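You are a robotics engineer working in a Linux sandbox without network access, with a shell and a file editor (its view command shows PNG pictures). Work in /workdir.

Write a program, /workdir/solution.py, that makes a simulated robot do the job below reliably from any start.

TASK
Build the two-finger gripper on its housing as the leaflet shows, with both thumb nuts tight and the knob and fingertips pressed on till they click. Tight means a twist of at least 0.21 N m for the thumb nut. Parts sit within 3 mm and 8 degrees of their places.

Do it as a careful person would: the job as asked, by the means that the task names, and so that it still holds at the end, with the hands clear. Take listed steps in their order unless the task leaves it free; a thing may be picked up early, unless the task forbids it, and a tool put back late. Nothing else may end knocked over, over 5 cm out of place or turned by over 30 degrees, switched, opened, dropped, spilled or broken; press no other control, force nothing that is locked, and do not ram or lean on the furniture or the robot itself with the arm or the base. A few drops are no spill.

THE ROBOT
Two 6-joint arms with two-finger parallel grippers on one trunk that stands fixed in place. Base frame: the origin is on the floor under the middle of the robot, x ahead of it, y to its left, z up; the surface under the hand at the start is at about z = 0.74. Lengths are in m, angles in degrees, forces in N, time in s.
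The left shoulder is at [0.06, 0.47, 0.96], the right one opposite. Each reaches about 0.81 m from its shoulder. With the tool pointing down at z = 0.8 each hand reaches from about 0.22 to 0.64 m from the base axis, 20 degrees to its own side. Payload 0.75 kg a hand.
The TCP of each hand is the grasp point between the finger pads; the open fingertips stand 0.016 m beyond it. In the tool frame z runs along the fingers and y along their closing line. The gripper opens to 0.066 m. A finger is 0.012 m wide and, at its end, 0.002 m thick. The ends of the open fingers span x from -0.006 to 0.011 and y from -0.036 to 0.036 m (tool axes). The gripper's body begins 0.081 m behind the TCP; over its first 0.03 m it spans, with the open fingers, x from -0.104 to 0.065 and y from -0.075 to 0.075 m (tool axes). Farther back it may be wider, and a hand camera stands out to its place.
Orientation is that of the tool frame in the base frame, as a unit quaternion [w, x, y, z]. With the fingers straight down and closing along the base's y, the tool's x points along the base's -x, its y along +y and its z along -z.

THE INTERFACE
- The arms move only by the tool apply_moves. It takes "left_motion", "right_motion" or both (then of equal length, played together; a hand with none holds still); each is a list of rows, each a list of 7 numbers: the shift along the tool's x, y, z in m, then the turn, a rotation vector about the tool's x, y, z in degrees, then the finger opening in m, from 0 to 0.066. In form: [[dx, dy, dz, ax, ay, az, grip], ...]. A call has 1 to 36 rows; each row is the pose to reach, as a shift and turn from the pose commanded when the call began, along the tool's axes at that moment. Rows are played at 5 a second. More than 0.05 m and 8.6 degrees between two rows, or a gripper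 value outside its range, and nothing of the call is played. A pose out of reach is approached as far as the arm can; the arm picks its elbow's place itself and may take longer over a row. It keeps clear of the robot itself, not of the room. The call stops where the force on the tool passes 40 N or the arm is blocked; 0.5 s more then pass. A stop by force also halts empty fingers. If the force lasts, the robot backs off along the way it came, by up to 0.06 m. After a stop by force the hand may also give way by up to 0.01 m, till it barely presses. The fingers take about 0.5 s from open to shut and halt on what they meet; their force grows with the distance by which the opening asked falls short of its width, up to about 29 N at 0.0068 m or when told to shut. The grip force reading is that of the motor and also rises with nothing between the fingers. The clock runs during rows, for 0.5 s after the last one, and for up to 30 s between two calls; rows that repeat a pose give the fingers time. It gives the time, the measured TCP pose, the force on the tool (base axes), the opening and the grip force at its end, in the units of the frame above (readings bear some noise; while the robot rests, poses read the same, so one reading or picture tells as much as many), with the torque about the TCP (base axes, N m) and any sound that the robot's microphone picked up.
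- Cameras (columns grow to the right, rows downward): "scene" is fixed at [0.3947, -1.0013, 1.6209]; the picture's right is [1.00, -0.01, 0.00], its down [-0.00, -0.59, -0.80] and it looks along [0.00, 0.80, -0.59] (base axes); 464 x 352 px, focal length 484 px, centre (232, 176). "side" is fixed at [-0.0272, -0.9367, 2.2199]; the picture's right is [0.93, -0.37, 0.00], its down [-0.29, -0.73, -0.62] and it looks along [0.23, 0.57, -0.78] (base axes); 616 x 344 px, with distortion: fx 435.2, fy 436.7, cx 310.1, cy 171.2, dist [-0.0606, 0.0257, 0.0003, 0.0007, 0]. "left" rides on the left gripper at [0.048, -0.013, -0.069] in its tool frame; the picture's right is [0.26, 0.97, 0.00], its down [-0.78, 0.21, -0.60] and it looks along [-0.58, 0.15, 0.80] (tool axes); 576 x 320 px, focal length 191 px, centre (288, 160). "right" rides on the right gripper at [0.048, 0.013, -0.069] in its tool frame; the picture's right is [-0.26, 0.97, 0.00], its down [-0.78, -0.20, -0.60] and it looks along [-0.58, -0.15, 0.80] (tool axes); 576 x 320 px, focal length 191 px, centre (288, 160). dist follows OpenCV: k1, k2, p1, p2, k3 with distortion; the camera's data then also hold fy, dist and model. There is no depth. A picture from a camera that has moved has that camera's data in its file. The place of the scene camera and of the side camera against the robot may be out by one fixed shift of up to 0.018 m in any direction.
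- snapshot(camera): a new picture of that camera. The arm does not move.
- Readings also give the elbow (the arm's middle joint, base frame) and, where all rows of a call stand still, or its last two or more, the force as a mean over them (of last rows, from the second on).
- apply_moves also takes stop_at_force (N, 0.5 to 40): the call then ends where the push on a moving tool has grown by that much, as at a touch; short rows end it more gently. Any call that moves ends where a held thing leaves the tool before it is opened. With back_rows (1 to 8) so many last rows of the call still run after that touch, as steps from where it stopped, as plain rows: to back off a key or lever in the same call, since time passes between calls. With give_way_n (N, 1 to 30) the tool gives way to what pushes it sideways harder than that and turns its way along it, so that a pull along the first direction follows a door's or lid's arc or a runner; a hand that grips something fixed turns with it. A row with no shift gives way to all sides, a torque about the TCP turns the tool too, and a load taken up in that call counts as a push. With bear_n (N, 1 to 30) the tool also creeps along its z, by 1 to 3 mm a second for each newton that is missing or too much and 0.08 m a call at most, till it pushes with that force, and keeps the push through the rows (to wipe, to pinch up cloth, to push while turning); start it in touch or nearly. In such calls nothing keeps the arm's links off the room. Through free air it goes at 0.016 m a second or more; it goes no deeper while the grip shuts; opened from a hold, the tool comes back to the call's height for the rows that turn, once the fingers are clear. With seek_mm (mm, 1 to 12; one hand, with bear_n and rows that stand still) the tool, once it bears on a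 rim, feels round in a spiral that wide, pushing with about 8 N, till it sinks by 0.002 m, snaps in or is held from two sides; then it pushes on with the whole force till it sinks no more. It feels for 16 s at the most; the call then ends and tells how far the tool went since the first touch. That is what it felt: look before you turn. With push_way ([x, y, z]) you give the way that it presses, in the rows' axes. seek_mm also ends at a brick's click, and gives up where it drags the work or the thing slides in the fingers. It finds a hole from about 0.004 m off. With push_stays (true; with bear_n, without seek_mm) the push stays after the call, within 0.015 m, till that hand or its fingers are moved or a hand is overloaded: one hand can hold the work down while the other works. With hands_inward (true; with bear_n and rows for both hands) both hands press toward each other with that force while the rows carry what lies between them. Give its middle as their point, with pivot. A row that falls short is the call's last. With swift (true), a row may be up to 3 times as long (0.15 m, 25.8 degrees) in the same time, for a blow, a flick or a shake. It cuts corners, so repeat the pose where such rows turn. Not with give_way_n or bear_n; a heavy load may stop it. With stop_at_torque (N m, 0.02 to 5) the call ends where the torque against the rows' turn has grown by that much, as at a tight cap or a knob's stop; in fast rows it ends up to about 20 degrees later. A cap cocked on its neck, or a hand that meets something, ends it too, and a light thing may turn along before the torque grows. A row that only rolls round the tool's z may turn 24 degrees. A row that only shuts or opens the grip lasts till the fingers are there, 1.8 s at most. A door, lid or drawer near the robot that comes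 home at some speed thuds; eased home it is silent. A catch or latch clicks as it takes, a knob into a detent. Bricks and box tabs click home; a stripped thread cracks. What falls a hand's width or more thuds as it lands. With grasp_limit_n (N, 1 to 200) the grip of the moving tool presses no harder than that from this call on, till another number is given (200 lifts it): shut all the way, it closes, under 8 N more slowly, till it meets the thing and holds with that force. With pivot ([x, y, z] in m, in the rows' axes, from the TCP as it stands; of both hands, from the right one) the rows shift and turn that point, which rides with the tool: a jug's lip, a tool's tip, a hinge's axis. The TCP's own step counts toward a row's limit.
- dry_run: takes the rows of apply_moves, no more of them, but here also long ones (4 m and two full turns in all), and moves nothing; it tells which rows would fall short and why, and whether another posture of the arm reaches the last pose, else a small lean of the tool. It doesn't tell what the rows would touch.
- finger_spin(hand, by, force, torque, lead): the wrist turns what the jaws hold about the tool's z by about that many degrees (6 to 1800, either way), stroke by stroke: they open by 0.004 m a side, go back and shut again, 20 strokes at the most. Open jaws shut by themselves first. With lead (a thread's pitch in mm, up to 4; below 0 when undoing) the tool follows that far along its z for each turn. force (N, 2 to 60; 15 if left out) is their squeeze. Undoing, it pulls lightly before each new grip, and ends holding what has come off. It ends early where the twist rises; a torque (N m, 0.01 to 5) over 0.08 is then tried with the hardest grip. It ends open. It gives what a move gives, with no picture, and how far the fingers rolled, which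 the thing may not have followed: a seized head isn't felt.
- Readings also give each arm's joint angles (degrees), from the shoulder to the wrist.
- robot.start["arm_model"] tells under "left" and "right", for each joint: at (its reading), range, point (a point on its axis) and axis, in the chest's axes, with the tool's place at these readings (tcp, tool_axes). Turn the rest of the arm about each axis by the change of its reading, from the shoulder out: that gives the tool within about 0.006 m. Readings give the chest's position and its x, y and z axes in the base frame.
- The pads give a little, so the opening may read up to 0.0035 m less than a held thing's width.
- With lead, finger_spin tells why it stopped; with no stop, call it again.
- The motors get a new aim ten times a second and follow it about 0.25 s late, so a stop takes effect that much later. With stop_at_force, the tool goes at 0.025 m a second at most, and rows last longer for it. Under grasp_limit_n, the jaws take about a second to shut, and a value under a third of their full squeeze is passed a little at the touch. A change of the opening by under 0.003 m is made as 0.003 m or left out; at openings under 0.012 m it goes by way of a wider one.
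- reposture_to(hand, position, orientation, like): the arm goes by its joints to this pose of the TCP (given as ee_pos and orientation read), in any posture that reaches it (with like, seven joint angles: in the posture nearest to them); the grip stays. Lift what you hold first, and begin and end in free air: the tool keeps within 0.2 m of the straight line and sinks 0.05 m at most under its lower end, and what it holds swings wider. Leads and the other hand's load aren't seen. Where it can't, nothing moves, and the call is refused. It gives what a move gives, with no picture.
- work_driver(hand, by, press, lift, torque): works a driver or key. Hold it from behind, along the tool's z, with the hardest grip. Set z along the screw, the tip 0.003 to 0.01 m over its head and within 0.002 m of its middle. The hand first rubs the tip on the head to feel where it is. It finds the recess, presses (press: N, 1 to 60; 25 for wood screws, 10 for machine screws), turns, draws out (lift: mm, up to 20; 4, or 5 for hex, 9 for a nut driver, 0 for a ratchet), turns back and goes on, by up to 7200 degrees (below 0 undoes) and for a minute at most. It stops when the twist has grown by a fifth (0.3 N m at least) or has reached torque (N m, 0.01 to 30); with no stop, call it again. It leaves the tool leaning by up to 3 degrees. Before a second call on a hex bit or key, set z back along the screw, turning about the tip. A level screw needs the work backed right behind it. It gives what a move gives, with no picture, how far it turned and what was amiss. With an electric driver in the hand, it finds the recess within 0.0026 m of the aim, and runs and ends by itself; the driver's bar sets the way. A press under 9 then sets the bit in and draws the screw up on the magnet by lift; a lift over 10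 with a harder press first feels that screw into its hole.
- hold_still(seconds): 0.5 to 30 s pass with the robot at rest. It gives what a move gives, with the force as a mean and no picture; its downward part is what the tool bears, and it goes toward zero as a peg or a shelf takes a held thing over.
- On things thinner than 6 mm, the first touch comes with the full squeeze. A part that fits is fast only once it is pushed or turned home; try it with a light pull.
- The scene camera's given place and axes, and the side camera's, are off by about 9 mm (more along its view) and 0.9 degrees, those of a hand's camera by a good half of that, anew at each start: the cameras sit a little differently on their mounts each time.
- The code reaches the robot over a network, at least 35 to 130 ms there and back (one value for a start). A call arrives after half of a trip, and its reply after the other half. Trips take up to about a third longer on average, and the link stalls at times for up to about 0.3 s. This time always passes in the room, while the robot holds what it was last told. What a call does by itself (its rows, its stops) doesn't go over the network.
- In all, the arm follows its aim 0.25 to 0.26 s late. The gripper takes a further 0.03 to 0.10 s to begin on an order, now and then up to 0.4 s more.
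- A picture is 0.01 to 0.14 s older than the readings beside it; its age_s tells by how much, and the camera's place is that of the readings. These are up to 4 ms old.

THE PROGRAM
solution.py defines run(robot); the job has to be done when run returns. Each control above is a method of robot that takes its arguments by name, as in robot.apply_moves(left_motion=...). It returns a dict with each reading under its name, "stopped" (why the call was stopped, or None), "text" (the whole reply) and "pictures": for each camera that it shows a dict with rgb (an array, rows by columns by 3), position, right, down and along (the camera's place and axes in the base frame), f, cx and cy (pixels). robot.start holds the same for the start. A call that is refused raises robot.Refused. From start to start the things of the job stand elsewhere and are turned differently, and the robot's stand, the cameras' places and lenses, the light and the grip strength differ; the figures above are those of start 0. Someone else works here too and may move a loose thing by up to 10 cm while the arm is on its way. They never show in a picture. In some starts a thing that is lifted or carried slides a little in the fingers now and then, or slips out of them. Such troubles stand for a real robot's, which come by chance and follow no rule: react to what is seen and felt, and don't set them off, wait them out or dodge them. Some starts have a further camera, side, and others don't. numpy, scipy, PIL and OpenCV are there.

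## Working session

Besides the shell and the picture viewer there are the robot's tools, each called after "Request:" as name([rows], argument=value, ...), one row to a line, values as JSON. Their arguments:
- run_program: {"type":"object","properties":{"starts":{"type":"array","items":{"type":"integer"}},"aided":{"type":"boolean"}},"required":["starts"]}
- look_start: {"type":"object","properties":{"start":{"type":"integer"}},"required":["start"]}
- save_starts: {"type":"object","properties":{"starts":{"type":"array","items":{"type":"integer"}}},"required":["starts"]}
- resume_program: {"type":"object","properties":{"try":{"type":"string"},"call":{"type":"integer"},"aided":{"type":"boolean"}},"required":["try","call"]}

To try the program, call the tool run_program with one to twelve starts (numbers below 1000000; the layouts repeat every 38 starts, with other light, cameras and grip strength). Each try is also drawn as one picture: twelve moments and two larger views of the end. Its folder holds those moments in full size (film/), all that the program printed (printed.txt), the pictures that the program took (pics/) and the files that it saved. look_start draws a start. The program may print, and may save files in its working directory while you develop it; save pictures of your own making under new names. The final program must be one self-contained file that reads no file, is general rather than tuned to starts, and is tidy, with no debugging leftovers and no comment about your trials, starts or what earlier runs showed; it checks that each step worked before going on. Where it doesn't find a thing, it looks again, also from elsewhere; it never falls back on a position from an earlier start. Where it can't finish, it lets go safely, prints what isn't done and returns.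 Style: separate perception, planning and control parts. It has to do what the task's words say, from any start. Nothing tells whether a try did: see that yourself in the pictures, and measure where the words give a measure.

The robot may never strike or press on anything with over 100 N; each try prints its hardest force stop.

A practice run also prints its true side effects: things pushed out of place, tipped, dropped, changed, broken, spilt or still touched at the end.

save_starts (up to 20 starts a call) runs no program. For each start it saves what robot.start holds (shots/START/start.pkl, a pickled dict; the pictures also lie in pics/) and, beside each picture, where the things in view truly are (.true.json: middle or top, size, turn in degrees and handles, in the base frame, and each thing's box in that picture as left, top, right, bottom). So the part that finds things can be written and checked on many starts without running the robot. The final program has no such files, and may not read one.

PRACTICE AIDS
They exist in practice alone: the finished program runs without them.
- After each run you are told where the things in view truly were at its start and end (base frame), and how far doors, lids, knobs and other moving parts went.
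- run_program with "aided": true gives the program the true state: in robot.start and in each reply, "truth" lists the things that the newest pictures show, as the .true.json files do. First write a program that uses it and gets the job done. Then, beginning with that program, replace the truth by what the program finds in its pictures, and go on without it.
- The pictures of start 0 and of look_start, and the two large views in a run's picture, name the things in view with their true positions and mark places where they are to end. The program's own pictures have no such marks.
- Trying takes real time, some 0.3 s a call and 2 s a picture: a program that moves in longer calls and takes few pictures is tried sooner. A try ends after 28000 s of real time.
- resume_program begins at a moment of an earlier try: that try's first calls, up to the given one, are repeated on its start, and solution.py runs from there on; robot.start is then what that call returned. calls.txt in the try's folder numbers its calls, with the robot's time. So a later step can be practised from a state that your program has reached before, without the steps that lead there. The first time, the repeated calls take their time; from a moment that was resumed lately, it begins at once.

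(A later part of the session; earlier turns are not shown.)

```bash
cd /workdir; cat src/h_control.py; cat src/c_parts.py
```

```text
# ======================================================================================
# Control: one arm
# ======================================================================================

class Slack:
    """How far an arm's joints rest from their aims: a sag, a friction band round it and a tremor (degrees)."""

    TREMOR, TREMOR_TRAVEL = spread(0.55, 0.14), 4 * MM
    DOUBT = np.array([0.03, 0.15, 0.12, 0.05, 0.08, 0.05])

    def __init__(self, side):
        self.side = side
        self.x = np.zeros(18)
        self.P = np.diag(np.r_[self.DOUBT, 0.6 * self.DOUBT, np.full(6, 0.2)] ** 2)

    def band(self, q):
        out = np.hypot(*(forward(self.side, q)[:2, 3] - SHOULDERS[self.side][:2]))
        return (np.array([0, 0.1 + 2.7 * out, 0.22, 0, 0.18, 0]) + self.x[:6],
                np.maximum(np.array([0.16, 0.5 + 1.35 * out, 0.42, 0.15, 0.18, 0.17]) + self.x[6:12], 0.05))

    def tremor(self, q):
        J = jacobian(self.side, q, forward(self.side, q)[:3, 3])
        M = np.degrees(np.linalg.solve(J.T @ J + 1e-5 * np.eye(6), J.T * self.TREMOR))
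        return M @ M.T

    def lasting(self, aims):
        """The share of the present tremor that outlasts a move through these aims."""
        travel = np.linalg.norm(np.diff(forward(self.side, aims)[:, :3, 3], axis=0), axis=1).sum()
        return max(1 - travel / self.TREMOR_TRAVEL, 0.0)

    def loosen(self, share):
        self.P[range(6), range(6)] += (share * self.DOUBT) ** 2

    def move(self, aims):
        keep = self.lasting(aims)
        F = np.r_[np.ones(12), np.full(6, keep)]
        self.x, self.P = F * self.x, self.P * np.outer(F, F)
        self.P[12:, 12:] += (1 - keep ** 2) * self.tremor(aims[-1])
        self.loosen(np.sqrt(min(0.01 + np.abs(aims[-1] - aims[0])[:3].sum() / 80, 0.5)))

    def learn(self, q, aim, ways):
        """Takes in where the joints came to rest; ways tells how each turned last, 0 for not at all."""
        sag, half = self.band(q)
        off = q - aim - sag - self.x[12:]
        ways = np.where(ways != 0, ways, -np.sign(off) * (np.abs(off) > half))
        used = np.flatnonzero(ways)
        A = np.hstack([np.eye(6), -np.diag(ways), np.eye(6)])[used]
        gain = self.P @ A.T @ np.linalg.inv(A @ self.P @ A.T + 0.05 ** 2 * np.eye(len(used)))
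        self.x = self.x + gain @ (off + ways * half)[used]
        self.P = self.P - gain @ A @ self.P


class Arm:
    """Moves one arm by its joints, allowing for their slack and for the calibration that the scene keeps."""

    STIFFNESS = np.array([300.0, 230.0, 290.0, 125.0, 125.0, 125.0])  # N m for each radian

    def __init__(self, robot, side):
        self.robot, self.side, self.slack = robot, side, Slack(side)
        self.signs = np.array([1, 1, 1, 1, 1, 1]) if side == "right" else np.array([-1, 1, 1, -1, 1, -1])
        self.offsets, self.flex, self.clicks = np.zeros(6), np.zeros(6), 0
        self.read(robot.start)
        self.mount = inverse(self.read_pose) @ picture_pose(robot.start["pictures"][side])
        self.aim, self.anchored, self.grip = self.q.copy(), False, min(self.opening, FULL_OPENING)

    def read(self, reply):
        def value(name):
            return np.array(reply[f"{self.side}_{name}"], float)

        w, x, y, z = value("orientation")
        self.read_pose = frame(value("ee_pos"), Rotation.from_quat([x, y, z, w]).as_matrix())
        q, tcp = value("joint angles")[[0, 1, 3, 4, 5, 6]] * self.signs, self.read_pose[:3, 3]
        J = jacobian(self.side, q, tcp)[:3] * np.radians(1)
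        self.q = q + J.T @ np.linalg.solve(J @ J.T + np.eye(3) * (1.5 * MM) ** 2, tcp - forward(self.side, q)[:3, 3])
        self.force, self.moment = value("contact_force"), value("moment")
        self.opening, self.reply = float(value("opening")), reply
        self.clicks += any("heard" in line and ("snap" in line or "click" in line) for line in reply.get("text", "").splitlines())

    def corrected(self, q, read_pose):
        return forward(self.side, q + self.offsets) @ inverse(forward(self.side, q)) @ read_pose

    def pose(self):
        return self.corrected(self.q, self.read_pose)

    def joints_for(self, T):
        return backward(self.side, T) - self.offsets

    def error(self, goal, point):
        """The twist that takes the tool to goal, about a point given in the tool's frame."""
        pose = self.pose()
        return twist_between(pose, goal, carry(pose, point))

    def look(self):
        return View(self.robot.snapshot(camera=self.side)["pictures"][self.side], self)

    def anchor(self):
        """Makes the commanded pose a known one, so that rows can be reckoned from it. For free air only."""
        T = forward(self.side, self.q - self.slack.band(self.q)[0])
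        x, y, z, w = Rotation.from_matrix(T[:3, :3]).as_quat().tolist()
        try:
            self.read(self.robot.reposture_to(hand=self.side, position=T[:3, 3].tolist(), orientation=[w, x, y, z]))
        except self.robot.Refused:
            return
        self.aim, self.anchored = backward(self.side, T), True

    def play(self, aims, grip=None, **options):
        """Sends joint aims as rows. False where the robot stopped or fell short."""
        self.grip = self.grip if grip is None else float(np.clip(grip, 0, FULL_OPENING))
        for first in range(0, len(aims), 36):
            part = np.array(aims[first:first + 36])
            steps = inverse(forward(self.side, self.aim)) @ forward(self.side, part)
            rows = [[*T[:3, 3].tolist(), *np.degrees(turn_of(T)).tolist(), self.grip] for T in steps]
            try:
                reply = self.robot.apply_moves(**{self.side + "_motion": rows}, **options)
            except self.robot.Refused:
                note('REFUSED', rows) #D
                return False
            self.read(reply)
            self.slack.move(np.vstack([self.aim, part]))
            self.aim = part[-1]
            if reply["stopped"] or "commanded pose is now" in reply["text"] or "out of reach" in reply["text"]:
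                self._lose_aim()
                return False
        return True

    def _lose_aim(self):
        self.aim, self.anchored = self.q.copy(), False
        self.slack.loosen(1.5)

    def _rows_to(self, start, end, swift):
        a, b = forward(self.side, np.array([start, end]))
        size = max(np.linalg.norm(b[:3, 3] - a[:3, 3]) / 0.047, np.degrees(np.linalg.norm(turn_of(inverse(a) @ b))) / 8.2)
        count = int(size / (3 if swift else 1)) + 1
        return [start + (end - start) * (k + 1) / count for k in range(count)]

    def follow(self, path, grip=None, rest=0, free=True, **options):
        """Goes through joint postures, each aim leading by the slack of the way that its joint turns."""
        tremor = np.sqrt(np.diag(self.slack.tremor(path[-1])))
        aims, aim, last, run = [], self.aim, self.q.copy(), np.zeros(6)
        for q in path:
            sag, half = self.slack.band(q)
            step = q - last
            lead = np.clip(step / (0.6 * tremor), -1, 1)
            lead[1] = np.sign(step[1]) if abs(step[1]) > 0.04 else np.clip((aim - q + sag)[1] / half[1], -1, 1)
            aim = q - sag + lead * half
            aim = aim - self.slack.x[12:] * self.slack.lasting(np.array([self.aim, aim]))
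            aim[2] = max(aim[2], JOINT_LOW[2] + 4)
            aims += self._rows_to(aims[-1] if aims else self.aim, aim, options.get("swift"))
            run = np.where(run * step > 0, run + step, np.where(np.abs(lead) == 1, step, 0))
            last = np.where(np.abs(lead) == 1, q, last)
        before = self.q
        done = self.play(aims + [aim] * rest, grip, **options)
        if done and free:
            gone = self.q - before if len(path) == 1 else run / 10
            self.slack.learn(self.q, self.aim, np.where((np.abs(lead) == 1) & (gone * lead > 0.07), lead, 0))
        return done

    def line(self, goal, step):
        """Postures along the straight line to a pose."""
        start = self.pose()
        twist = twist_between(start, goal, start[:3, 3])
        count = int(max(np.linalg.norm(twist[:3]) / step, np.degrees(np.linalg.norm(twist[3:])) / (step * 400))) + 1
        drift = self.q - self.joints_for(start)
        return [self.joints_for(twisted(start, twist * (k + 1) / count, start[:3, 3])) + drift for k in range(count)]

    def glide(self, goal, step=8 * MM, **options):
        return self.follow(self.line(goal, step), **options)

    def step(self, goal, **options):
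        return self.follow(self.line(goal, 1.0), **options)

    def softness(self, point):
        """How far a point of the tool gives for each newton that pushes it up, and the joints with it."""
        levers = jacobian(self.side, self.q, carry(self.pose(), point))[2]
        return levers @ (levers / self.STIFFNESS), np.degrees(levers / self.STIFFNESS)

    def bear(self, goal, point, force):
        """Aims at a pose, and beyond it so that a point of the tool pushes straight down with that force."""
        return self.follow([self.line(goal, 1.0)[-1] - force * self.softness(point)[1]], free=False)

    def trim(self, goal, point, allowed):
        """The posture that puts a point of the tool within allowed of goal, sparing the joints with most slack."""
        J = jacobian(self.side, self.q + self.offsets, carry(self.pose(), point)) * np.radians(1) / allowed[:, None]
        error = self.error(goal, point) / allowed
        for still in ([1, 2], [1], []):
            used = [k for k in range(6) if k not in still]
            change = np.zeros(6)
            change[used] = np.linalg.solve(J[:, used].T @ J[:, used] + 0.5 * np.eye(len(used)), J[:, used].T @ error)
            if np.abs(J @ change - error).max() < 0.7:
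                break
        return self.q + change

    def settle(self, goal, allowed, point=PAD, tries=6):
        """Trims the tool in free air until it is within allowed of goal."""
        for _ in range(tries):
            if (np.abs(self.error(goal, point)) < allowed).all():
                return True
            self.follow([self.trim(goal, point, allowed)])
        return bool((np.abs(self.error(goal, point)) < allowed).all())

    def set_grip(self, opening):
        done = self.play([self.aim] * 2, opening, grasp_limit_n=200)
        self.slack.loosen(1)
        return done

    def seek(self, force, width):
        """Pushes straight down with that force and feels for the opening within width (mm)."""
        way = -self.pose()[2, :3]
        self.play([self.aim] * 2, bear_n=force, seek_mm=width, push_way=way.tolist())
        self._lose_aim()

    def roll(self, degrees, pace, **options):
        """Turns the last joint alone, by up to pace degrees a row."""
        count = int(np.ceil(abs(degrees) / pace - 1e-6))
        return self.play([self.aim + np.eye(6)[5] * degrees * (k + 1) / count for k in range(count)], **options)


# ======================================================================================
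# The kit (each part's own axes are those of the housing once it is fitted; mm)
# ======================================================================================

class Grip:
    """Two opposite faces to hold a part by: their distance, the height of their top and how deep the fingertips go.

    A grip with one finger in a hole of the part serves only to move it about the table.
    """

    def __init__(self, width, top, depths, across="y", x=0.0, y=0.0, cost=0.0, in_hole=False):
        self.width, self.top, self.depths, self.x, self.y = width, top, depths, x, y
        self.headings, self.cost, self.in_hole = (0, 180) if across == "y" else (90, -90), cost, in_hole


class Kind:
    """A sort of thing. It looks and fits the same after a turn by period degrees; 0 stands for round."""

    def __init__(self, name, period, solids, grips=(), marked=None):
        self.name, self.period, self.grips = name, period, grips
        self.shape = Shape(*solids, marked=marked)


def tooth(colour, root, tip, height, pose):
    """A tooth along x; root and tip are each a distance and a width."""
    outline = [(root[0], -root[1] / 2), (tip[0], -tip[1] / 2), (tip[0], tip[1] / 2), (root[0], root[1] / 2)]
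    return Solid(colour, *[carry(pose, [(x, y, z) for x, y in outline]) for z in (0, height)])


HOUSING = Kind("housing", 360, [
    block("steel", 190, 99.7, 0, 12.6, corner=4.6),
    block("slate", 150, 56, 24.1, 53.5, corner=4.2, holes=[
        bore(33, 28, 53.5), bore(16.6, 33, 53.5, 29.5), slot(13, 41.3, 33, 53.5, -31),
        bore(10.5, 40, 53.5, 50, -18), bore(10.5, 40, 53.5, -50, 18)]),
    *[cylinder("steel", 7.8, 53.5, 104, x, top=1, sides=16) for x in (63, -63)]])
HOLDER = Kind("washer holder", 360, [
    block("slate", 181.5, 40, 0, 13.4, corner=4, holes=[bore(9.6, 0, 13.4, x) for x in (-22.5, -67.5)]),
    *[cylinder("slate", d, z0, z1, x, sides=16) for x in (22.5, 67.5) for d, z0, z1 in ((17.4, 13.4, 24), (8, 24, 28.5))]])
BOARD = Kind("driver board", 180, [block("green", 11, 39.8, 0, 32.6)],
             [Grip(11, 33, (9,), "x"), Grip(40, 33, (7,), "y", cost=3)])
CAPACITOR = Kind("capacitor", 0, [cylinder("navy", 15.4, 0, 31.5, top=0.7, foot=0.5, sides=24), cylinder("steel", 12, 31, 31.7, sides=24)],
                 [Grip(16, 32, (9,))], marked=lambda x, y, z: np.hypot(x, y) > 7)
MOTOR = Kind("motor", 0, [cylinder("black", 31.8, 0, 7.3), cylinder("steel", 31.8, 7.3, 38.5),
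                          cylinder("steel", 5.7, 38.5, 63, top=0.8, sides=16)], [Grip(32, 38.5, (9,))])
PIN = Kind("dowel pin", 0, [cylinder("steel", 10, 0, 26, top=1.2, sides=24)], [Grip(10, 26, (9,))])
GUIDE = Kind("rack guide", 180, [
    block("white", 150, 56, 0, 28.9, corner=4, holes=[slot(78.7, 46.8, 16.8, 28.9), bore(8.4, 0, 28.9, 63), bore(8.4, 0, 28.9, -63)]),
    *[block("white", 21.5, 3.1, 16.8, 23.9, -28.6 * way, 10 * way) for way in (1, -1)]], [Grip(56, 29, (14,))])
PINION = Kind("pinion", 360 / 14, [
    cylinder("brass", 23.4, 0, 11.6), cylinder("brass", 11.9, 11.6, 40, top=1.2, sides=24),
    *[tooth("brass", (11.4, 2.0), (15.8, 0.7), 11, about_z(90 + k * 360 / 14)) for k in range(14)]], [Grip(12, 40, (15, 11))])
RACK = Kind("rack", 360, [
    block("steel", 70, 6.9, 0, 11.9, 0, 19.65), block("steel", 14.1, 9.2, 0, 11.9, 28, 11.6),
    block("steel", 14.1, 14.1, 0, 40, 28, 0, top=1.5),
    *[tooth("steel", (0, 4.2), (4, 1.6), 11.9, about_z(-90, (2 * np.pi * (k - 4.5), 16.25, 0))) for k in range(8)]],
    [Grip(14, 40, (17, 12), "x", 28), Grip(14, 40, (17, 12), "y", 28)])
COVER = Kind("cover", 180, [block("blue", 150, 56, 0, 8.2, corner=4, holes=[
    bore(17.6, 0, 8.2), *[bore(9, 0, 8.2, x) for x in (63, -63)], *[slot(24.3, 15.7, 0, 8.2, x) for x in (28, -28)]])],
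    [Grip(56, 9, (7,)), *[Grip(20, 9, (7,), "y", x, y, 2, True) for x in (28, -28) for y in (18, -18)]])
BUSH = Kind("guide bush", 0, [cylinder("black", 16.6, 0, 7.8), cylinder("black", 21.8, 7.8, 16.6, holes=[bore(12.6, 7.8, 16.6)])],
            [Grip(22, 17, (7,))])
KNOB = Kind("knob", 0, [cylinder("red", 21.8, 0, 12)], [Grip(22, 13, (9,))])
WASHER = Kind("washer", 0, [cylinder("steel", 22.8, 0, 3.9, holes=[bore(9.4, 0, 3.9)])], [Grip(23, 4, (4.5, 3.0))])
NUT = Kind("thumb nut", 0, [cylinder("black", 18.6, 0, 12.1), cylinder("black", 26.9, 12.1, 23.8, holes=[bore(10, 12.1, 23.8)])],
           [Grip(27, 24, (10,))])
FINGER = Kind("finger", 360, [
    block("steel", 22, 22.6, 0, 21.5), Solid("steel", rect(21.3, 20.1, 21.5), rect(14.1, 20, 52, -10.1)),
    block("steel", 8.2, 14, 52, 65, -10.1, top=1.2)],
    [Grip(20, 52, (14,), "y", -7), Grip(8, 65, (11,), "x", -10, cost=2)])
FINGERTIP = Kind("fingertip", 180, [block("orange", 14, 21, 0, 21, corner=2.4)],
                 [Grip(14, 21.5, (13,), "x"), Grip(21, 21.5, (13,), "y")])

PEGS = [about_z(0, (x * MM, 0, 24 * MM)) for x in (22.5, 67.5)]
LEAFLET_WIDTH = 424
LEAFLET = Shape(Solid("white", rect(210, LEAFLET_WIDTH + 10, 0, 101), rect(20, LEAFLET_WIDTH + 10, 272, 156)), spacing=50)
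PLATFORM = Shape(block("black", 100, 1100, 31, 95, 126), spacing=50)
# What may stand on the table, for as long as nothing has been seen.
UNSEEN = Shape(block("white", 600, 1300, 0, 108, 480), Solid("white", rect(200, 900, 0, 680), rect(50, 900, 270, 755)), spacing=200)


class Seat:
    """A part's place on the housing, and the height above it at which the part first engages.

    how: "slide" goes in and may be felt into its hole, "set" goes on without that, "drop" is let go just above its place,
    "click" is pressed on and "screw" is screwed on. on is the seat of a sliding part that carries this one.
    """

    def __init__(self, kind, x, y, z, entry, how="slide", yaw=0.0, on=None):
        self.kind, self.local, self.how, self.on = kind, about_z(yaw, np.array([x, y, z]) * MM), how, on
        self.slides = kind is RACK or on is not None
        self.entry, self.release = entry * MM, {"drop": 4, "screw": 6.4}.get(how, 0) * MM


RACK_SEATS = [Seat(RACK, 0, 0, 71.3, 13, "set", yaw) for yaw in (0, 180)]
FINGER_SEATS = [Seat(FINGER, 28 * way, 0, 93.8, 17.5, "set", 90 - 90 * way, on) for way, on in zip((1, -1), RACK_SEATS)]
SEATS = [
    Seat(BOARD, -31, 0, 33.8, 20), Seat(CAPACITOR, 29.5, 0, 34, 20), Seat(MOTOR, 0, 0, 27.6, 26),
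    Seat(PIN, 50, -18, 41, 13), Seat(PIN, -50, 18, 41, 13),
    Seat(GUIDE, 0, 0, 54.3, 50), Seat(PINION, 0, 0, 71.3, 20), *RACK_SEATS,
    Seat(COVER, 0, 0, 84, 27), Seat(BUSH, 0, 0, 85, 26), Seat(KNOB, 0, 0, 103.3, 8, "click"),
    *[Seat(WASHER, x, 0, 92.3, 12, "drop") for x in (63, -63)], *[Seat(NUT, x, 0, 96.1, 8, "screw") for x in (63, -63)],
    *FINGER_SEATS, *[Seat(FINGERTIP, 17.9 * way, 0, 144.5, 14, "click", on=on) for way, on in zip((1, -1), FINGER_SEATS)]]
# The loose things, those first that are easiest to tell from the others.
INVENTORY = [COVER, HOLDER, GUIDE, FINGERTIP, FINGERTIP, KNOB, NUT, NUT, BOARD, CAPACITOR, PINION, BUSH,
             RACK, RACK, MOTOR, FINGER, FINGER, PIN, PIN]
THREAD_PITCH = 1.25 * MM
```

```bash
cd /workdir; cat src/e_vision.py
```

```text
# ======================================================================================
# Perception: pictures and edges
# ======================================================================================

def picture_pose(picture):
    u, _, v = np.linalg.svd(np.array([picture["right"], picture["down"], picture["along"]], float).T)
    return frame(picture["position"], u @ v)


def packed(values):
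    """A picture of values between -8 and 8, in a form that takes little room."""
    return (np.asarray(values, np.float32) * 4000).astype(np.int16)


def sample(image, pixels, border=cv2.BORDER_CONSTANT):
    """The values of a packed picture at these pixels."""
    return cv2.remap(image, pixels.astype(np.float32), None, cv2.INTER_LINEAR, borderMode=border) / np.float32(4000)


class View:
    """One picture of a hand camera, with the arm's readings and the camera's best known pose."""

    def __init__(self, picture, arm):
        self.arm, self.q, self.opening, self.read_pose = arm, arm.q.copy(), arm.opening, arm.read_pose
        self.rgb = np.asarray(picture["rgb"])[..., :3]
        self.size = np.array(self.rgb.shape[1::-1])
        self.focal, self.centre = picture["f"], np.array([picture["cx"], picture["cy"]]) - 0.5
        white = max(float(np.percentile(self.rgb[::4, ::4].max(2), 85)), 40.0)
        self.tones = packed(cv2.GaussianBlur((self.rgb.astype(np.float32) * (0.9 / white)) ** 0.6, (0, 0), 0.6))
        self.refresh()

    def refresh(self, tool=None):
        self.tool = self.arm.corrected(self.q, self.read_pose) if tool is None else tool
        self.T = self.tool @ self.arm.mount
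        self.eye = self.T[:3, 3]

    def project(self, points):
        P = (points - self.eye) @ self.T[:3, :3]
        return P[..., :2] / np.maximum(P[..., 2:], 1e-3) * self.focal + self.centre

    def contains(self, pixels, margin=3):
        return ((pixels > margin) & (pixels < self.size - 1 - margin)).all(-1)

    def rays(self, pixels):
        flat = (np.asarray(pixels, float) - self.centre) / self.focal
        return np.concatenate([flat, np.ones(flat.shape[:-1] + (1,))], -1) @ self.T[:3, :3].T

    def on_level(self, pixels, z):
        rays = self.rays(pixels)
        return self.eye + rays * ((z - self.eye[2]) / np.minimum(rays[..., 2:], -1e-3))

    def jaws(self):
        return [(JAW, self.tool @ about_z(0, (0, self.opening / 2, 0))),
                (OTHER_JAW, self.tool @ about_z(0, (0, -self.opening / 2, 0)))]


def hidden_by(eye, points, bodies, grow):
    """Which points are hidden from the eye by one of the bodies, each a shape and its pose."""
    hidden = np.zeros(len(points), bool)
    if not len(points):
        return hidden
    ways = unit(points - eye)
    axis = unit(ways.mean(0))
    spread, far = np.arccos(np.clip((ways @ axis).min(), -1, 1)), np.linalg.norm(points - eye, axis=1).max()
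    for shape, T in bodies:
        offset = carry(T, shape.middle) - eye
        distance, radius = np.linalg.norm(offset), shape.radius + grow
        if distance > radius and (distance - radius > far or np.arccos(np.clip(offset @ axis / distance, -1, 1))
                                  > spread + np.arcsin(radius / distance)):
            continue
        back, open_ = inverse(T), np.flatnonzero(~hidden)
        hidden[open_] = shape.hides(carry(back, eye), carry(back, points[open_]), grow)
    return hidden


def visible_samples(view, shape, T, bodies):
    """The edge samples of a shape that show in a view."""
    eye = carry(inverse(T), view.eye)
    chosen = np.flatnonzero(shape.outline(eye)[0] & shape.marked)
    chosen = chosen[view.contains(view.project(carry(T, shape.points[chosen])))]
    chosen = chosen[~shape.hides(eye, shape.points[chosen])]
    return chosen[~hidden_by(view.eye, carry(T, shape.points[chosen]), bodies, 0.6 * MM)]


class Probe:
    """The picture's edges across each visible edge sample of a posed shape."""

    FAINT = 0.022

    def __init__(self, view, shape, T, chosen, reach):
        self.chosen = chosen
        self.points = carry(T, shape.points[chosen])
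        self.pixels = view.project(self.points)
        along = (view.project(self.points + 0.01 * shape.steps[chosen] @ T[:3, :3].T) - self.pixels) * 100
        self.weights = np.minimum(np.linalg.norm(along, axis=1) / 2.5, 1)
        along = unit(along)
        self.across = np.c_[-along[:, 1], along[:, 0]]
        P = (self.points - view.eye) @ view.T[:3, :3]
        slope = np.c_[self.across, -(self.across * P[:, :2]).sum(1) / P[:, 2]] * (view.focal / P[:, 2:])
        self.slope = slope @ view.T[:3, :3].T
        offsets = np.arange(-reach - 1, reach + 1.01, 0.5)
        lines = self.pixels[:, None] + self.across[:, None] * offsets[:, None]
        profile = sum(sample(view.tones, lines + k * along[:, None], cv2.BORDER_REPLICATE) for k in (-0.8, 0, 0.8)) / 3
        change = np.linalg.norm(profile[:, 2:] - profile[:, :-2], axis=2)
        before, at, after = change[:, :-2], change[:, 1:-1], change[:, 2:]
        peaks = np.where((at > before) & (at >= after), at, 0)
        best = np.argsort(-peaks, 1)[:, :4]
        before, at, after, peaks = (np.take_along_axis(a, best, 1) for a in (before, at, after, peaks))
        self.found = offsets[2:-2][best] + (peaks > 0) * 0.25 * (before - after) / np.minimum(before - 2 * at + after, -1e-9)
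        self.strength = peaks ** 2 / (peaks ** 2 + self.FAINT ** 2) * np.minimum(1, 1.5 * peaks / (peaks[:, :1] + 1e-6))

    def rates(self, centre):
        """Pixels that each sample moves across its edge for a twist of the shape about centre."""
        return np.c_[self.slope, cross(self.points - centre, self.slope)]

    def match(self, shift, sigma):
        """For samples moved by shift: where their edges lie, and how far that is trusted."""
        likely = self.strength * np.exp(-0.5 * ((self.found - shift[:, None]) / sigma) ** 2)
        total = likely.sum(1)
        return ((likely * self.found).sum(1) / (total + 1e-9),
                self.weights * (self.strength * likely).sum(1) / (total + 0.15))


# ======================================================================================
# Perception: one filter for the arms' calibration and the poses of all things
# ======================================================================================

def spread(shift, angle):
    """Six standard deviations from mm and degrees, each one number or three."""
    return np.r_[np.ones(3) * shift * MM, np.ones(3) * np.radians(angle)]


def twist_map(R, origin, centre):
    """Turns a twist about origin in the axes R into a twist about centre in the base frame."""
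    M = np.zeros((6, 6))
    M[:3, :3] = M[3:, 3:] = R
    M[:3, 3:] = cross(R.T, centre - origin).T
    return M


# The quality of a fit that is good enough to go by, and of one that leaves no doubt.
FAIR, SURE = 0.47, 0.64


class Thing:
    """A part or fixture. Its pose is kept against its parent: the table (None), an arm or another thing."""

    def __init__(self, kind, slot):
        self.kind, self.shape, self.slot = kind, kind.shape, slot
        self.parent, self.local, self.lost = None, np.eye(4), True
        self.least, self.rim, self.clicked, self.shaken, self.searches = FAIR, 0.0, False, False, 0

    def gone(self):
        return self.lost or isinstance(self.parent, Thing) and self.parent.gone()

    def was_seen(self):
        return self.pose()[2, 3] > TABLE / 2

    def middle(self):
        return carry(self.pose(), self.shape.middle)

    def pose(self, view=None):
        if self.parent is None:
            return self.local
        return (view.tool if view and view.arm is self.parent else self.parent.pose()) @ self.local


class Fit:
    """How well a thing's edges agreed with a picture."""

    def __init__(self, seen=0.0, quality=0.0):
        self.seen, self.quality = seen, quality


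class Scene:
    """Keeps the things' poses and the arms' calibration, with their joint covariance."""

    SCALES = ((40, 18.0), (24, 10.0), (14, 5.0), (7, 2.5), (4, 1.2), (3, 0.8))
    JOINT_DOUBT = np.radians([1.2, 1.0, 1.0, 2.5, 1.5, 2.5])
    JOINT_DRIFT = np.radians([0.01, 0.02, 0.03, 0.04, 0.04, 0.03])
    JOINT_FLEX = np.radians([0.07, 0.12, 0.16, 0.18, 0.2, 0.14])

    def __init__(self, arms):
        self.arms, self.things = arms, []
        self.fixtures, self.table = [(PLATFORM, frame(TABLE * UP))], None
        self.slots = {arm: np.arange(18).reshape(3, 6) + 18 * k for k, arm in enumerate(arms)}
        self.P = np.diag(np.tile(np.r_[self.JOINT_DOUBT, self.JOINT_FLEX, spread(4.5, 0.6)], len(arms)) ** 2)
        self.last_posture = {arm: arm.q.copy() for arm in arms}

    def add(self, kind):
        """A new thing, lost until it is given a pose."""
        self.things.append(Thing(kind, np.arange(6) + len(self.P)))
        self.P = np.pad(self.P, (0, 6))
        return self.things[-1]

    def standing(self, but=()):
        """Shapes and poses of the things that no hand holds."""
        return [(t.shape, t.pose()) for t in self.things if not t.gone() and t not in but and t.parent not in self.arms]

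    def put(self, thing, parent, local, doubt):
        """Sets a thing's pose anew."""
        thing.parent, thing.local, thing.lost = parent, local, False
        self.P[thing.slot], self.P[:, thing.slot] = 0, 0
        self.loosen(thing, doubt)

    def loosen(self, thing, doubt, about=None):
        """Allows for a thing having moved. The doubt may be given in another frame, placed in that of its parent."""
        about = frame(thing.local[:3, 3]) if about is None else about
        M = twist_map(about[:3, :3], about[:3, 3], thing.local[:3, 3]) * doubt
        self.P[np.ix_(thing.slot, thing.slot)] += M @ M.T

    def hand_over(self, thing, parent):
        """Gives a thing another parent where it stands."""
        pose, base = thing.pose(), parent.pose() if parent else np.eye(4)
        F = np.eye(len(self.P))
        F[thing.slot] = twist_map(base[:3, :3].T, 0 * UP, 0 * UP) @ (self.motion(thing, pose[:3, 3]) - self.motion(parent, pose[:3, 3]))
        self.P = F @ self.P @ F.T
        thing.parent, thing.local = parent, inverse(base) @ pose

    def with_load(self, thing):
        """A thing's shape together with that of the parts that it carries."""
        load = [solid.moved(t.local) for t in self.things if t.parent is thing and not t.lost for solid in t.shape.solids]
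        return Shape(*thing.shape.solids, *load) if load else thing.shape

    def motion(self, body, centre, view=None):
        """The twist of a thing or an arm's tool about centre for each entry of the state."""
        M = np.zeros((6, len(self.P)))
        if isinstance(body, Thing):
            M = self.motion(body.parent, centre, view)
            pose = body.pose(view)
            M[:, body.slot] = twist_map(pose[:3, :3] @ body.local[:3, :3].T, pose[:3, 3], centre)
        elif body is not None:
            q = view.q if view and view.arm is body else body.q
            M[:, self.slots[body][:2].ravel()] = np.tile(jacobian(body.side, q + body.offsets, centre), 2)
        return M

    def shift(self, x):
        for arm, (bias, flex, mount) in self.slots.items():
            arm.offsets, arm.flex = arm.offsets + np.degrees(x[bias] + x[flex]), arm.flex + np.degrees(x[flex])
            arm.mount = twisted(arm.mount, x[mount], arm.mount[:3, 3])
        for thing in self.things:
            thing.local = twisted(thing.local, x[thing.slot], thing.local[:3, 3])

    def _correct(self, A, error, doubt):
        gain = self.P @ A.T @ np.linalg.inv(A @ self.P @ A.T + np.diag(doubt ** 2))
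        self.shift(gain @ error)
        self.P = self.P - gain @ A @ self.P
        self.P = (self.P + self.P.T) / 2

    def sight(self, thing, pose, view):
        """Stands a thing on the table where a view shows it, as unsure of that as of the camera's pose."""
        yaw = 4 if thing.kind.period or 45 < tilt_of(pose) < 135 else 0.01
        self.put(thing, None, pose, spread([30, 30, 0.05], [0.02, 0.02, 3 * yaw]))
        self.align(thing, pose, view, spread(2, yaw))

    def align(self, thing, pose, view, doubt):
        """Takes in that a view shows a thing at that place on the table, and turned that way."""
        centre, level = thing.pose()[:3, 3], [0, 1, 5]
        A = self.motion(thing, centre) - self.motion(view.arm, centre, view)
        self._correct(A[level], twist_between(thing.pose(), pose, centre)[level], doubt[level])

    def bodies(self, view, but=None):
        return [(t.shape, t.pose(view)) for t in self.things if t is not but and not t.gone()] + view.jaws()

    def _model(self, view, targets):
        """For the targets' twists against the camera: their poses, Jacobian and what the state leaves unexplained."""
        poses = [target.pose(view) if isinstance(target, Thing) else view.jaws()[target][1] for target in targets]
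        shapes = [target.shape if isinstance(target, Thing) else view.jaws()[target][0] for target in targets]
        A, wobble, noise, centres = [], [], np.zeros((6 * len(targets),) * 2), []
        for k, (target, shape, pose) in enumerate(zip(targets, shapes, poses)):
            body = target if isinstance(target, Thing) else view.arm
            centre = carry(pose, shape.middle)
            camera = self.motion(view.arm, centre, view)
            camera[:, self.slots[view.arm][2]] = twist_map(view.tool[:3, :3], view.eye, centre)
            A.append(self.motion(body, centre, view) - camera)
            rides = body is view.arm or body.parent is view.arm
            wobble.append(twist_map(np.eye(3), view.tool[:3, 3], centre) * spread(0.12, 0.04) * (not rides))
            distance, ray = np.linalg.norm(centre - view.eye), unit(centre - view.eye)
            blur = 0.25 * distance / view.focal + 0.05 * MM
            block = np.diag(np.repeat([blur, blur / shape.radius], 3) ** 2)
            block[:3, :3] += np.outer(ray, ray) * (1.2 * blur * distance / shape.radius) ** 2
            noise[6 * k:6 * k + 6, 6 * k:6 * k + 6] = block
            centres.append(centre)
        wobble = np.vstack(wobble)
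        return shapes, poses, centres, np.vstack(A), noise + wobble @ wobble.T

    def _fit(self, view, targets):
        """Fits the targets from coarse to fine; moves the state and returns what it takes to finish or undo that."""
        moved, extra = np.zeros(len(self.P)), np.zeros((len(targets), 6))
        fits, probes = [Fit() for _ in targets], [None] * len(targets)
        scales = None
        while scales is None or scales:
            view.refresh()
            shapes, poses, centres, A, noise = self._model(view, targets)
            S = A @ self.P @ A.T + noise
            if scales is None:
                doubts = [view.focal * np.sqrt(np.trace(S[6 * k:6 * k + 3, 6 * k:6 * k + 3]) / 3 + np.trace(
                    S[6 * k + 3:6 * k + 6, 6 * k + 3:6 * k + 6]) * shapes[k].radius ** 2 / 12) / np.linalg.norm(c - view.eye)
                    for k, c in enumerate(centres)]
                scales = [s for s in self.SCALES if s[1] <= max(1.6 * max(doubts), 1.3)] + [self.SCALES[-1]]
            reach, sigma = scales.pop(0)
            rates = []
            for k, target in enumerate(targets):
                pose, probes[k] = twisted(poses[k], extra[k], centres[k]), None
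                if sigma <= max(2.5 * doubts[k], 2.5):
                    others = [b for b in self.bodies(view, target) if b[0] is not shapes[k] or isinstance(target, Thing)]
                    chosen = visible_samples(view, shapes[k], pose, others)
                    if len(chosen) >= 6:
                        probes[k] = Probe(view, shapes[k], pose, chosen[::2] if sigma > 2 and len(chosen) > 150 else chosen, reach)
                rates.append(probes[k] and probes[k].rates(centres[k]))
            prior, r = np.linalg.inv(S), extra.copy()
            for _ in range(6):
                H, b = prior.copy(), -prior @ A @ moved
                for k, (probe, J) in enumerate(zip(probes, rates)):
                    if probe:
                        found, weight = probe.match(J @ (r[k] - extra[k]), sigma)
                        fits[k] = Fit(probe.weights.sum(), weight.sum() / probe.weights.sum())
                        weighted = J.T * (weight * 0.35 / sigma ** 2)
                        H[6 * k:6 * k + 6, 6 * k:6 * k + 6] += weighted @ J
                        b[6 * k:6 * k + 6] += weighted @ (found + J @ extra[k])
                    else:
                        fits[k] = Fit()
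                r = np.linalg.solve(H, b).reshape(-1, 6)
            pull = prior @ (r.ravel() + A @ moved)
            step = self.P @ A.T @ pull - moved
            self.shift(step)
            moved, extra = moved + step, (noise @ pull).reshape(-1, 6)
        gain = self.P @ A.T
        return fits, self.P - gain @ (prior - prior @ np.linalg.solve(H, prior)) @ gain.T

    def state(self):
        return ([(a.offsets, a.flex, a.mount) for a in self.arms], [(t.parent, t.local, t.lost) for t in self.things],
                self.P.copy(), dict(self.last_posture))

    def restore(self, state):
        for arm, calibration in zip(self.arms, state[0]):
            arm.offsets, arm.flex, arm.mount = calibration
        for thing, (parent, local, lost) in zip(self.things, state[1]):
            thing.parent, thing.local, thing.lost = parent, local, lost
        self.P, self.last_posture = state[2].copy(), dict(state[3])

    def in_view(self, view, within):
        near = [t for t in self.things if not t.gone() and t.parent not in [a for a in self.arms if a is not view.arm]]
        middles = [carry(t.pose(view), t.shape.middle) for t in near]
        return [t for t, m in zip(near, middles) if np.linalg.norm(m - view.eye) < within + 2 * t.shape.radius
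                and view.contains(view.project(m), -view.focal * t.shape.radius / np.linalg.norm(m - view.eye))]

    def follow(self, arm, q):
        """Lets what was learnt of an arm's flex in one posture fade on the way to another."""
        if q is self.last_posture[arm]:
            return
        travel = np.abs(q - self.last_posture[arm]).sum() + 1
        self.last_posture[arm] = q
        keep, (bias, flex, _) = np.exp(-travel / 50), self.slots[arm]
        arm.offsets, arm.flex = arm.offsets - (1 - keep) * arm.flex, keep * arm.flex
        self.P[flex] *= keep
        self.P[:, flex] *= keep
        self.P[flex, flex] += (1 - keep ** 2) * self.JOINT_FLEX ** 2
        self.P[bias, bias] += self.JOINT_DRIFT ** 2 * travel / 60

    def trial(self, view, thing, local, doubt, about=None):
        """How a thing would fit a view if it began at another pose with more doubt, and the pose that it would end at."""
        before = self.state()
        thing.local = local
        self.loosen(thing, doubt, about)
        fit, local = self._fit(view, [0, 1, thing])[0][2], thing.local
        self.restore(before)
        view.refresh()
        return fit, local

    def track(self, view, part):
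        """Follows a held part that has slid along the pads or swung between them, the more readily if it was shaken."""
        down = -view.tool[2, :3] * [1, 0, 1]
        pads = frame(PAD, turn([0, np.arctan2(down[0], down[2]), 0]))
        sinking, swinging = spread([0, 0, 2.5], 0), spread([1, 0.1, 2.5], [0.7, 6, 0.7])
        steady, local = self.trial(view, part, part.local, sinking, pads)
        if steady.seen < 10:
            return
        if steady.quality > part.least and abs((local - part.local)[:3, 3] @ down) > 1.2 * MM:
            note('  SANK %.1f' % ((local - part.local)[:3, 3] @ down * 1e3)) #D
            self.loosen(part, sinking, pads)
        margin, caution, greed = (0.07, 0.35, 0.08) if part.shaken else (0.1, 1, 0)
        best, part.shaken = (steady.quality + margin, None), False
        for drop, swing in [(d, s) for d in (0, 5, -5, 10, -10) for s in (0, 14, -14, 28, -28)]:
            if best[0] > 0.78:
                break
            fit, slid = self.trial(view, part, twisted(local, np.r_[drop * MM * down, 0, np.radians(swing), 0], PAD), swinging, pads)
            twist, shown = twist_between(local, slid, PAD), fit.seen / steady.seen
            score = (fit.quality * min(shown / 0.7, 1) + greed * np.log(np.clip(shown, 0.5, 2))
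                     - caution * (0.004 * np.linalg.norm(twist[:3]) / MM + 0.15 * abs(twist[4])))
            if score > best[0] and fit.quality > part.least:
                best = score, slid
        if best[1] is not None:
            note('  SLID %.2f %.2f' % (steady.quality, best[0]), mmdeg(twist_between(part.local, best[1], PAD))) #D
            part.local = best[1]
            self.loosen(part, swinging / 2, pads)

    def catch(self, view, thing):
        """Widens the doubt about a thing, and about the arm, where a view shows it farther off than expected."""
        doubt = spread([2.5, 2.5, 0], [0, 0, 2 if thing.kind.period else 0])
        steady = self.trial(view, thing, thing.local, 0 * doubt)[0]
        if steady.seen and steady.quality < SURE:
            before, flex = self.state(), self.slots[view.arm][1]
            self.P[flex, flex] += (2 * self.JOINT_FLEX) ** 2
            self.loosen(thing, doubt)
            if self.trial(view, thing, thing.local, 0 * doubt)[0].quality < max(steady.quality + 0.08, thing.least):
                self.restore(before)
            else: #D
                note('  CAUGHT', thing.kind.name, '%.2f' % steady.quality) #D

    def observe(self, view, things=None):
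        """Takes a picture in. Things that don't fit it are left as they were. Returns the fit of each."""
        self.follow(view.arm, view.q)
        view.refresh()
        targets = [0, 1] + list(self.in_view(view, 0.28) if things is None else things)
        before, results = self.state(), {}
        while targets:
            fits, P = self._fit(view, targets)
            results.update(zip(targets, fits))
            good = [t for t, fit in zip(targets, fits) if fit.quality >= getattr(t, "least", FAIR) or not fit.seen]
            if len(good) == len(targets):
                self.P = (P + P.T) / 2
                break
            self.restore(before)
            targets = [t for t in good if results[t].seen]
        view.refresh()
        return results
```

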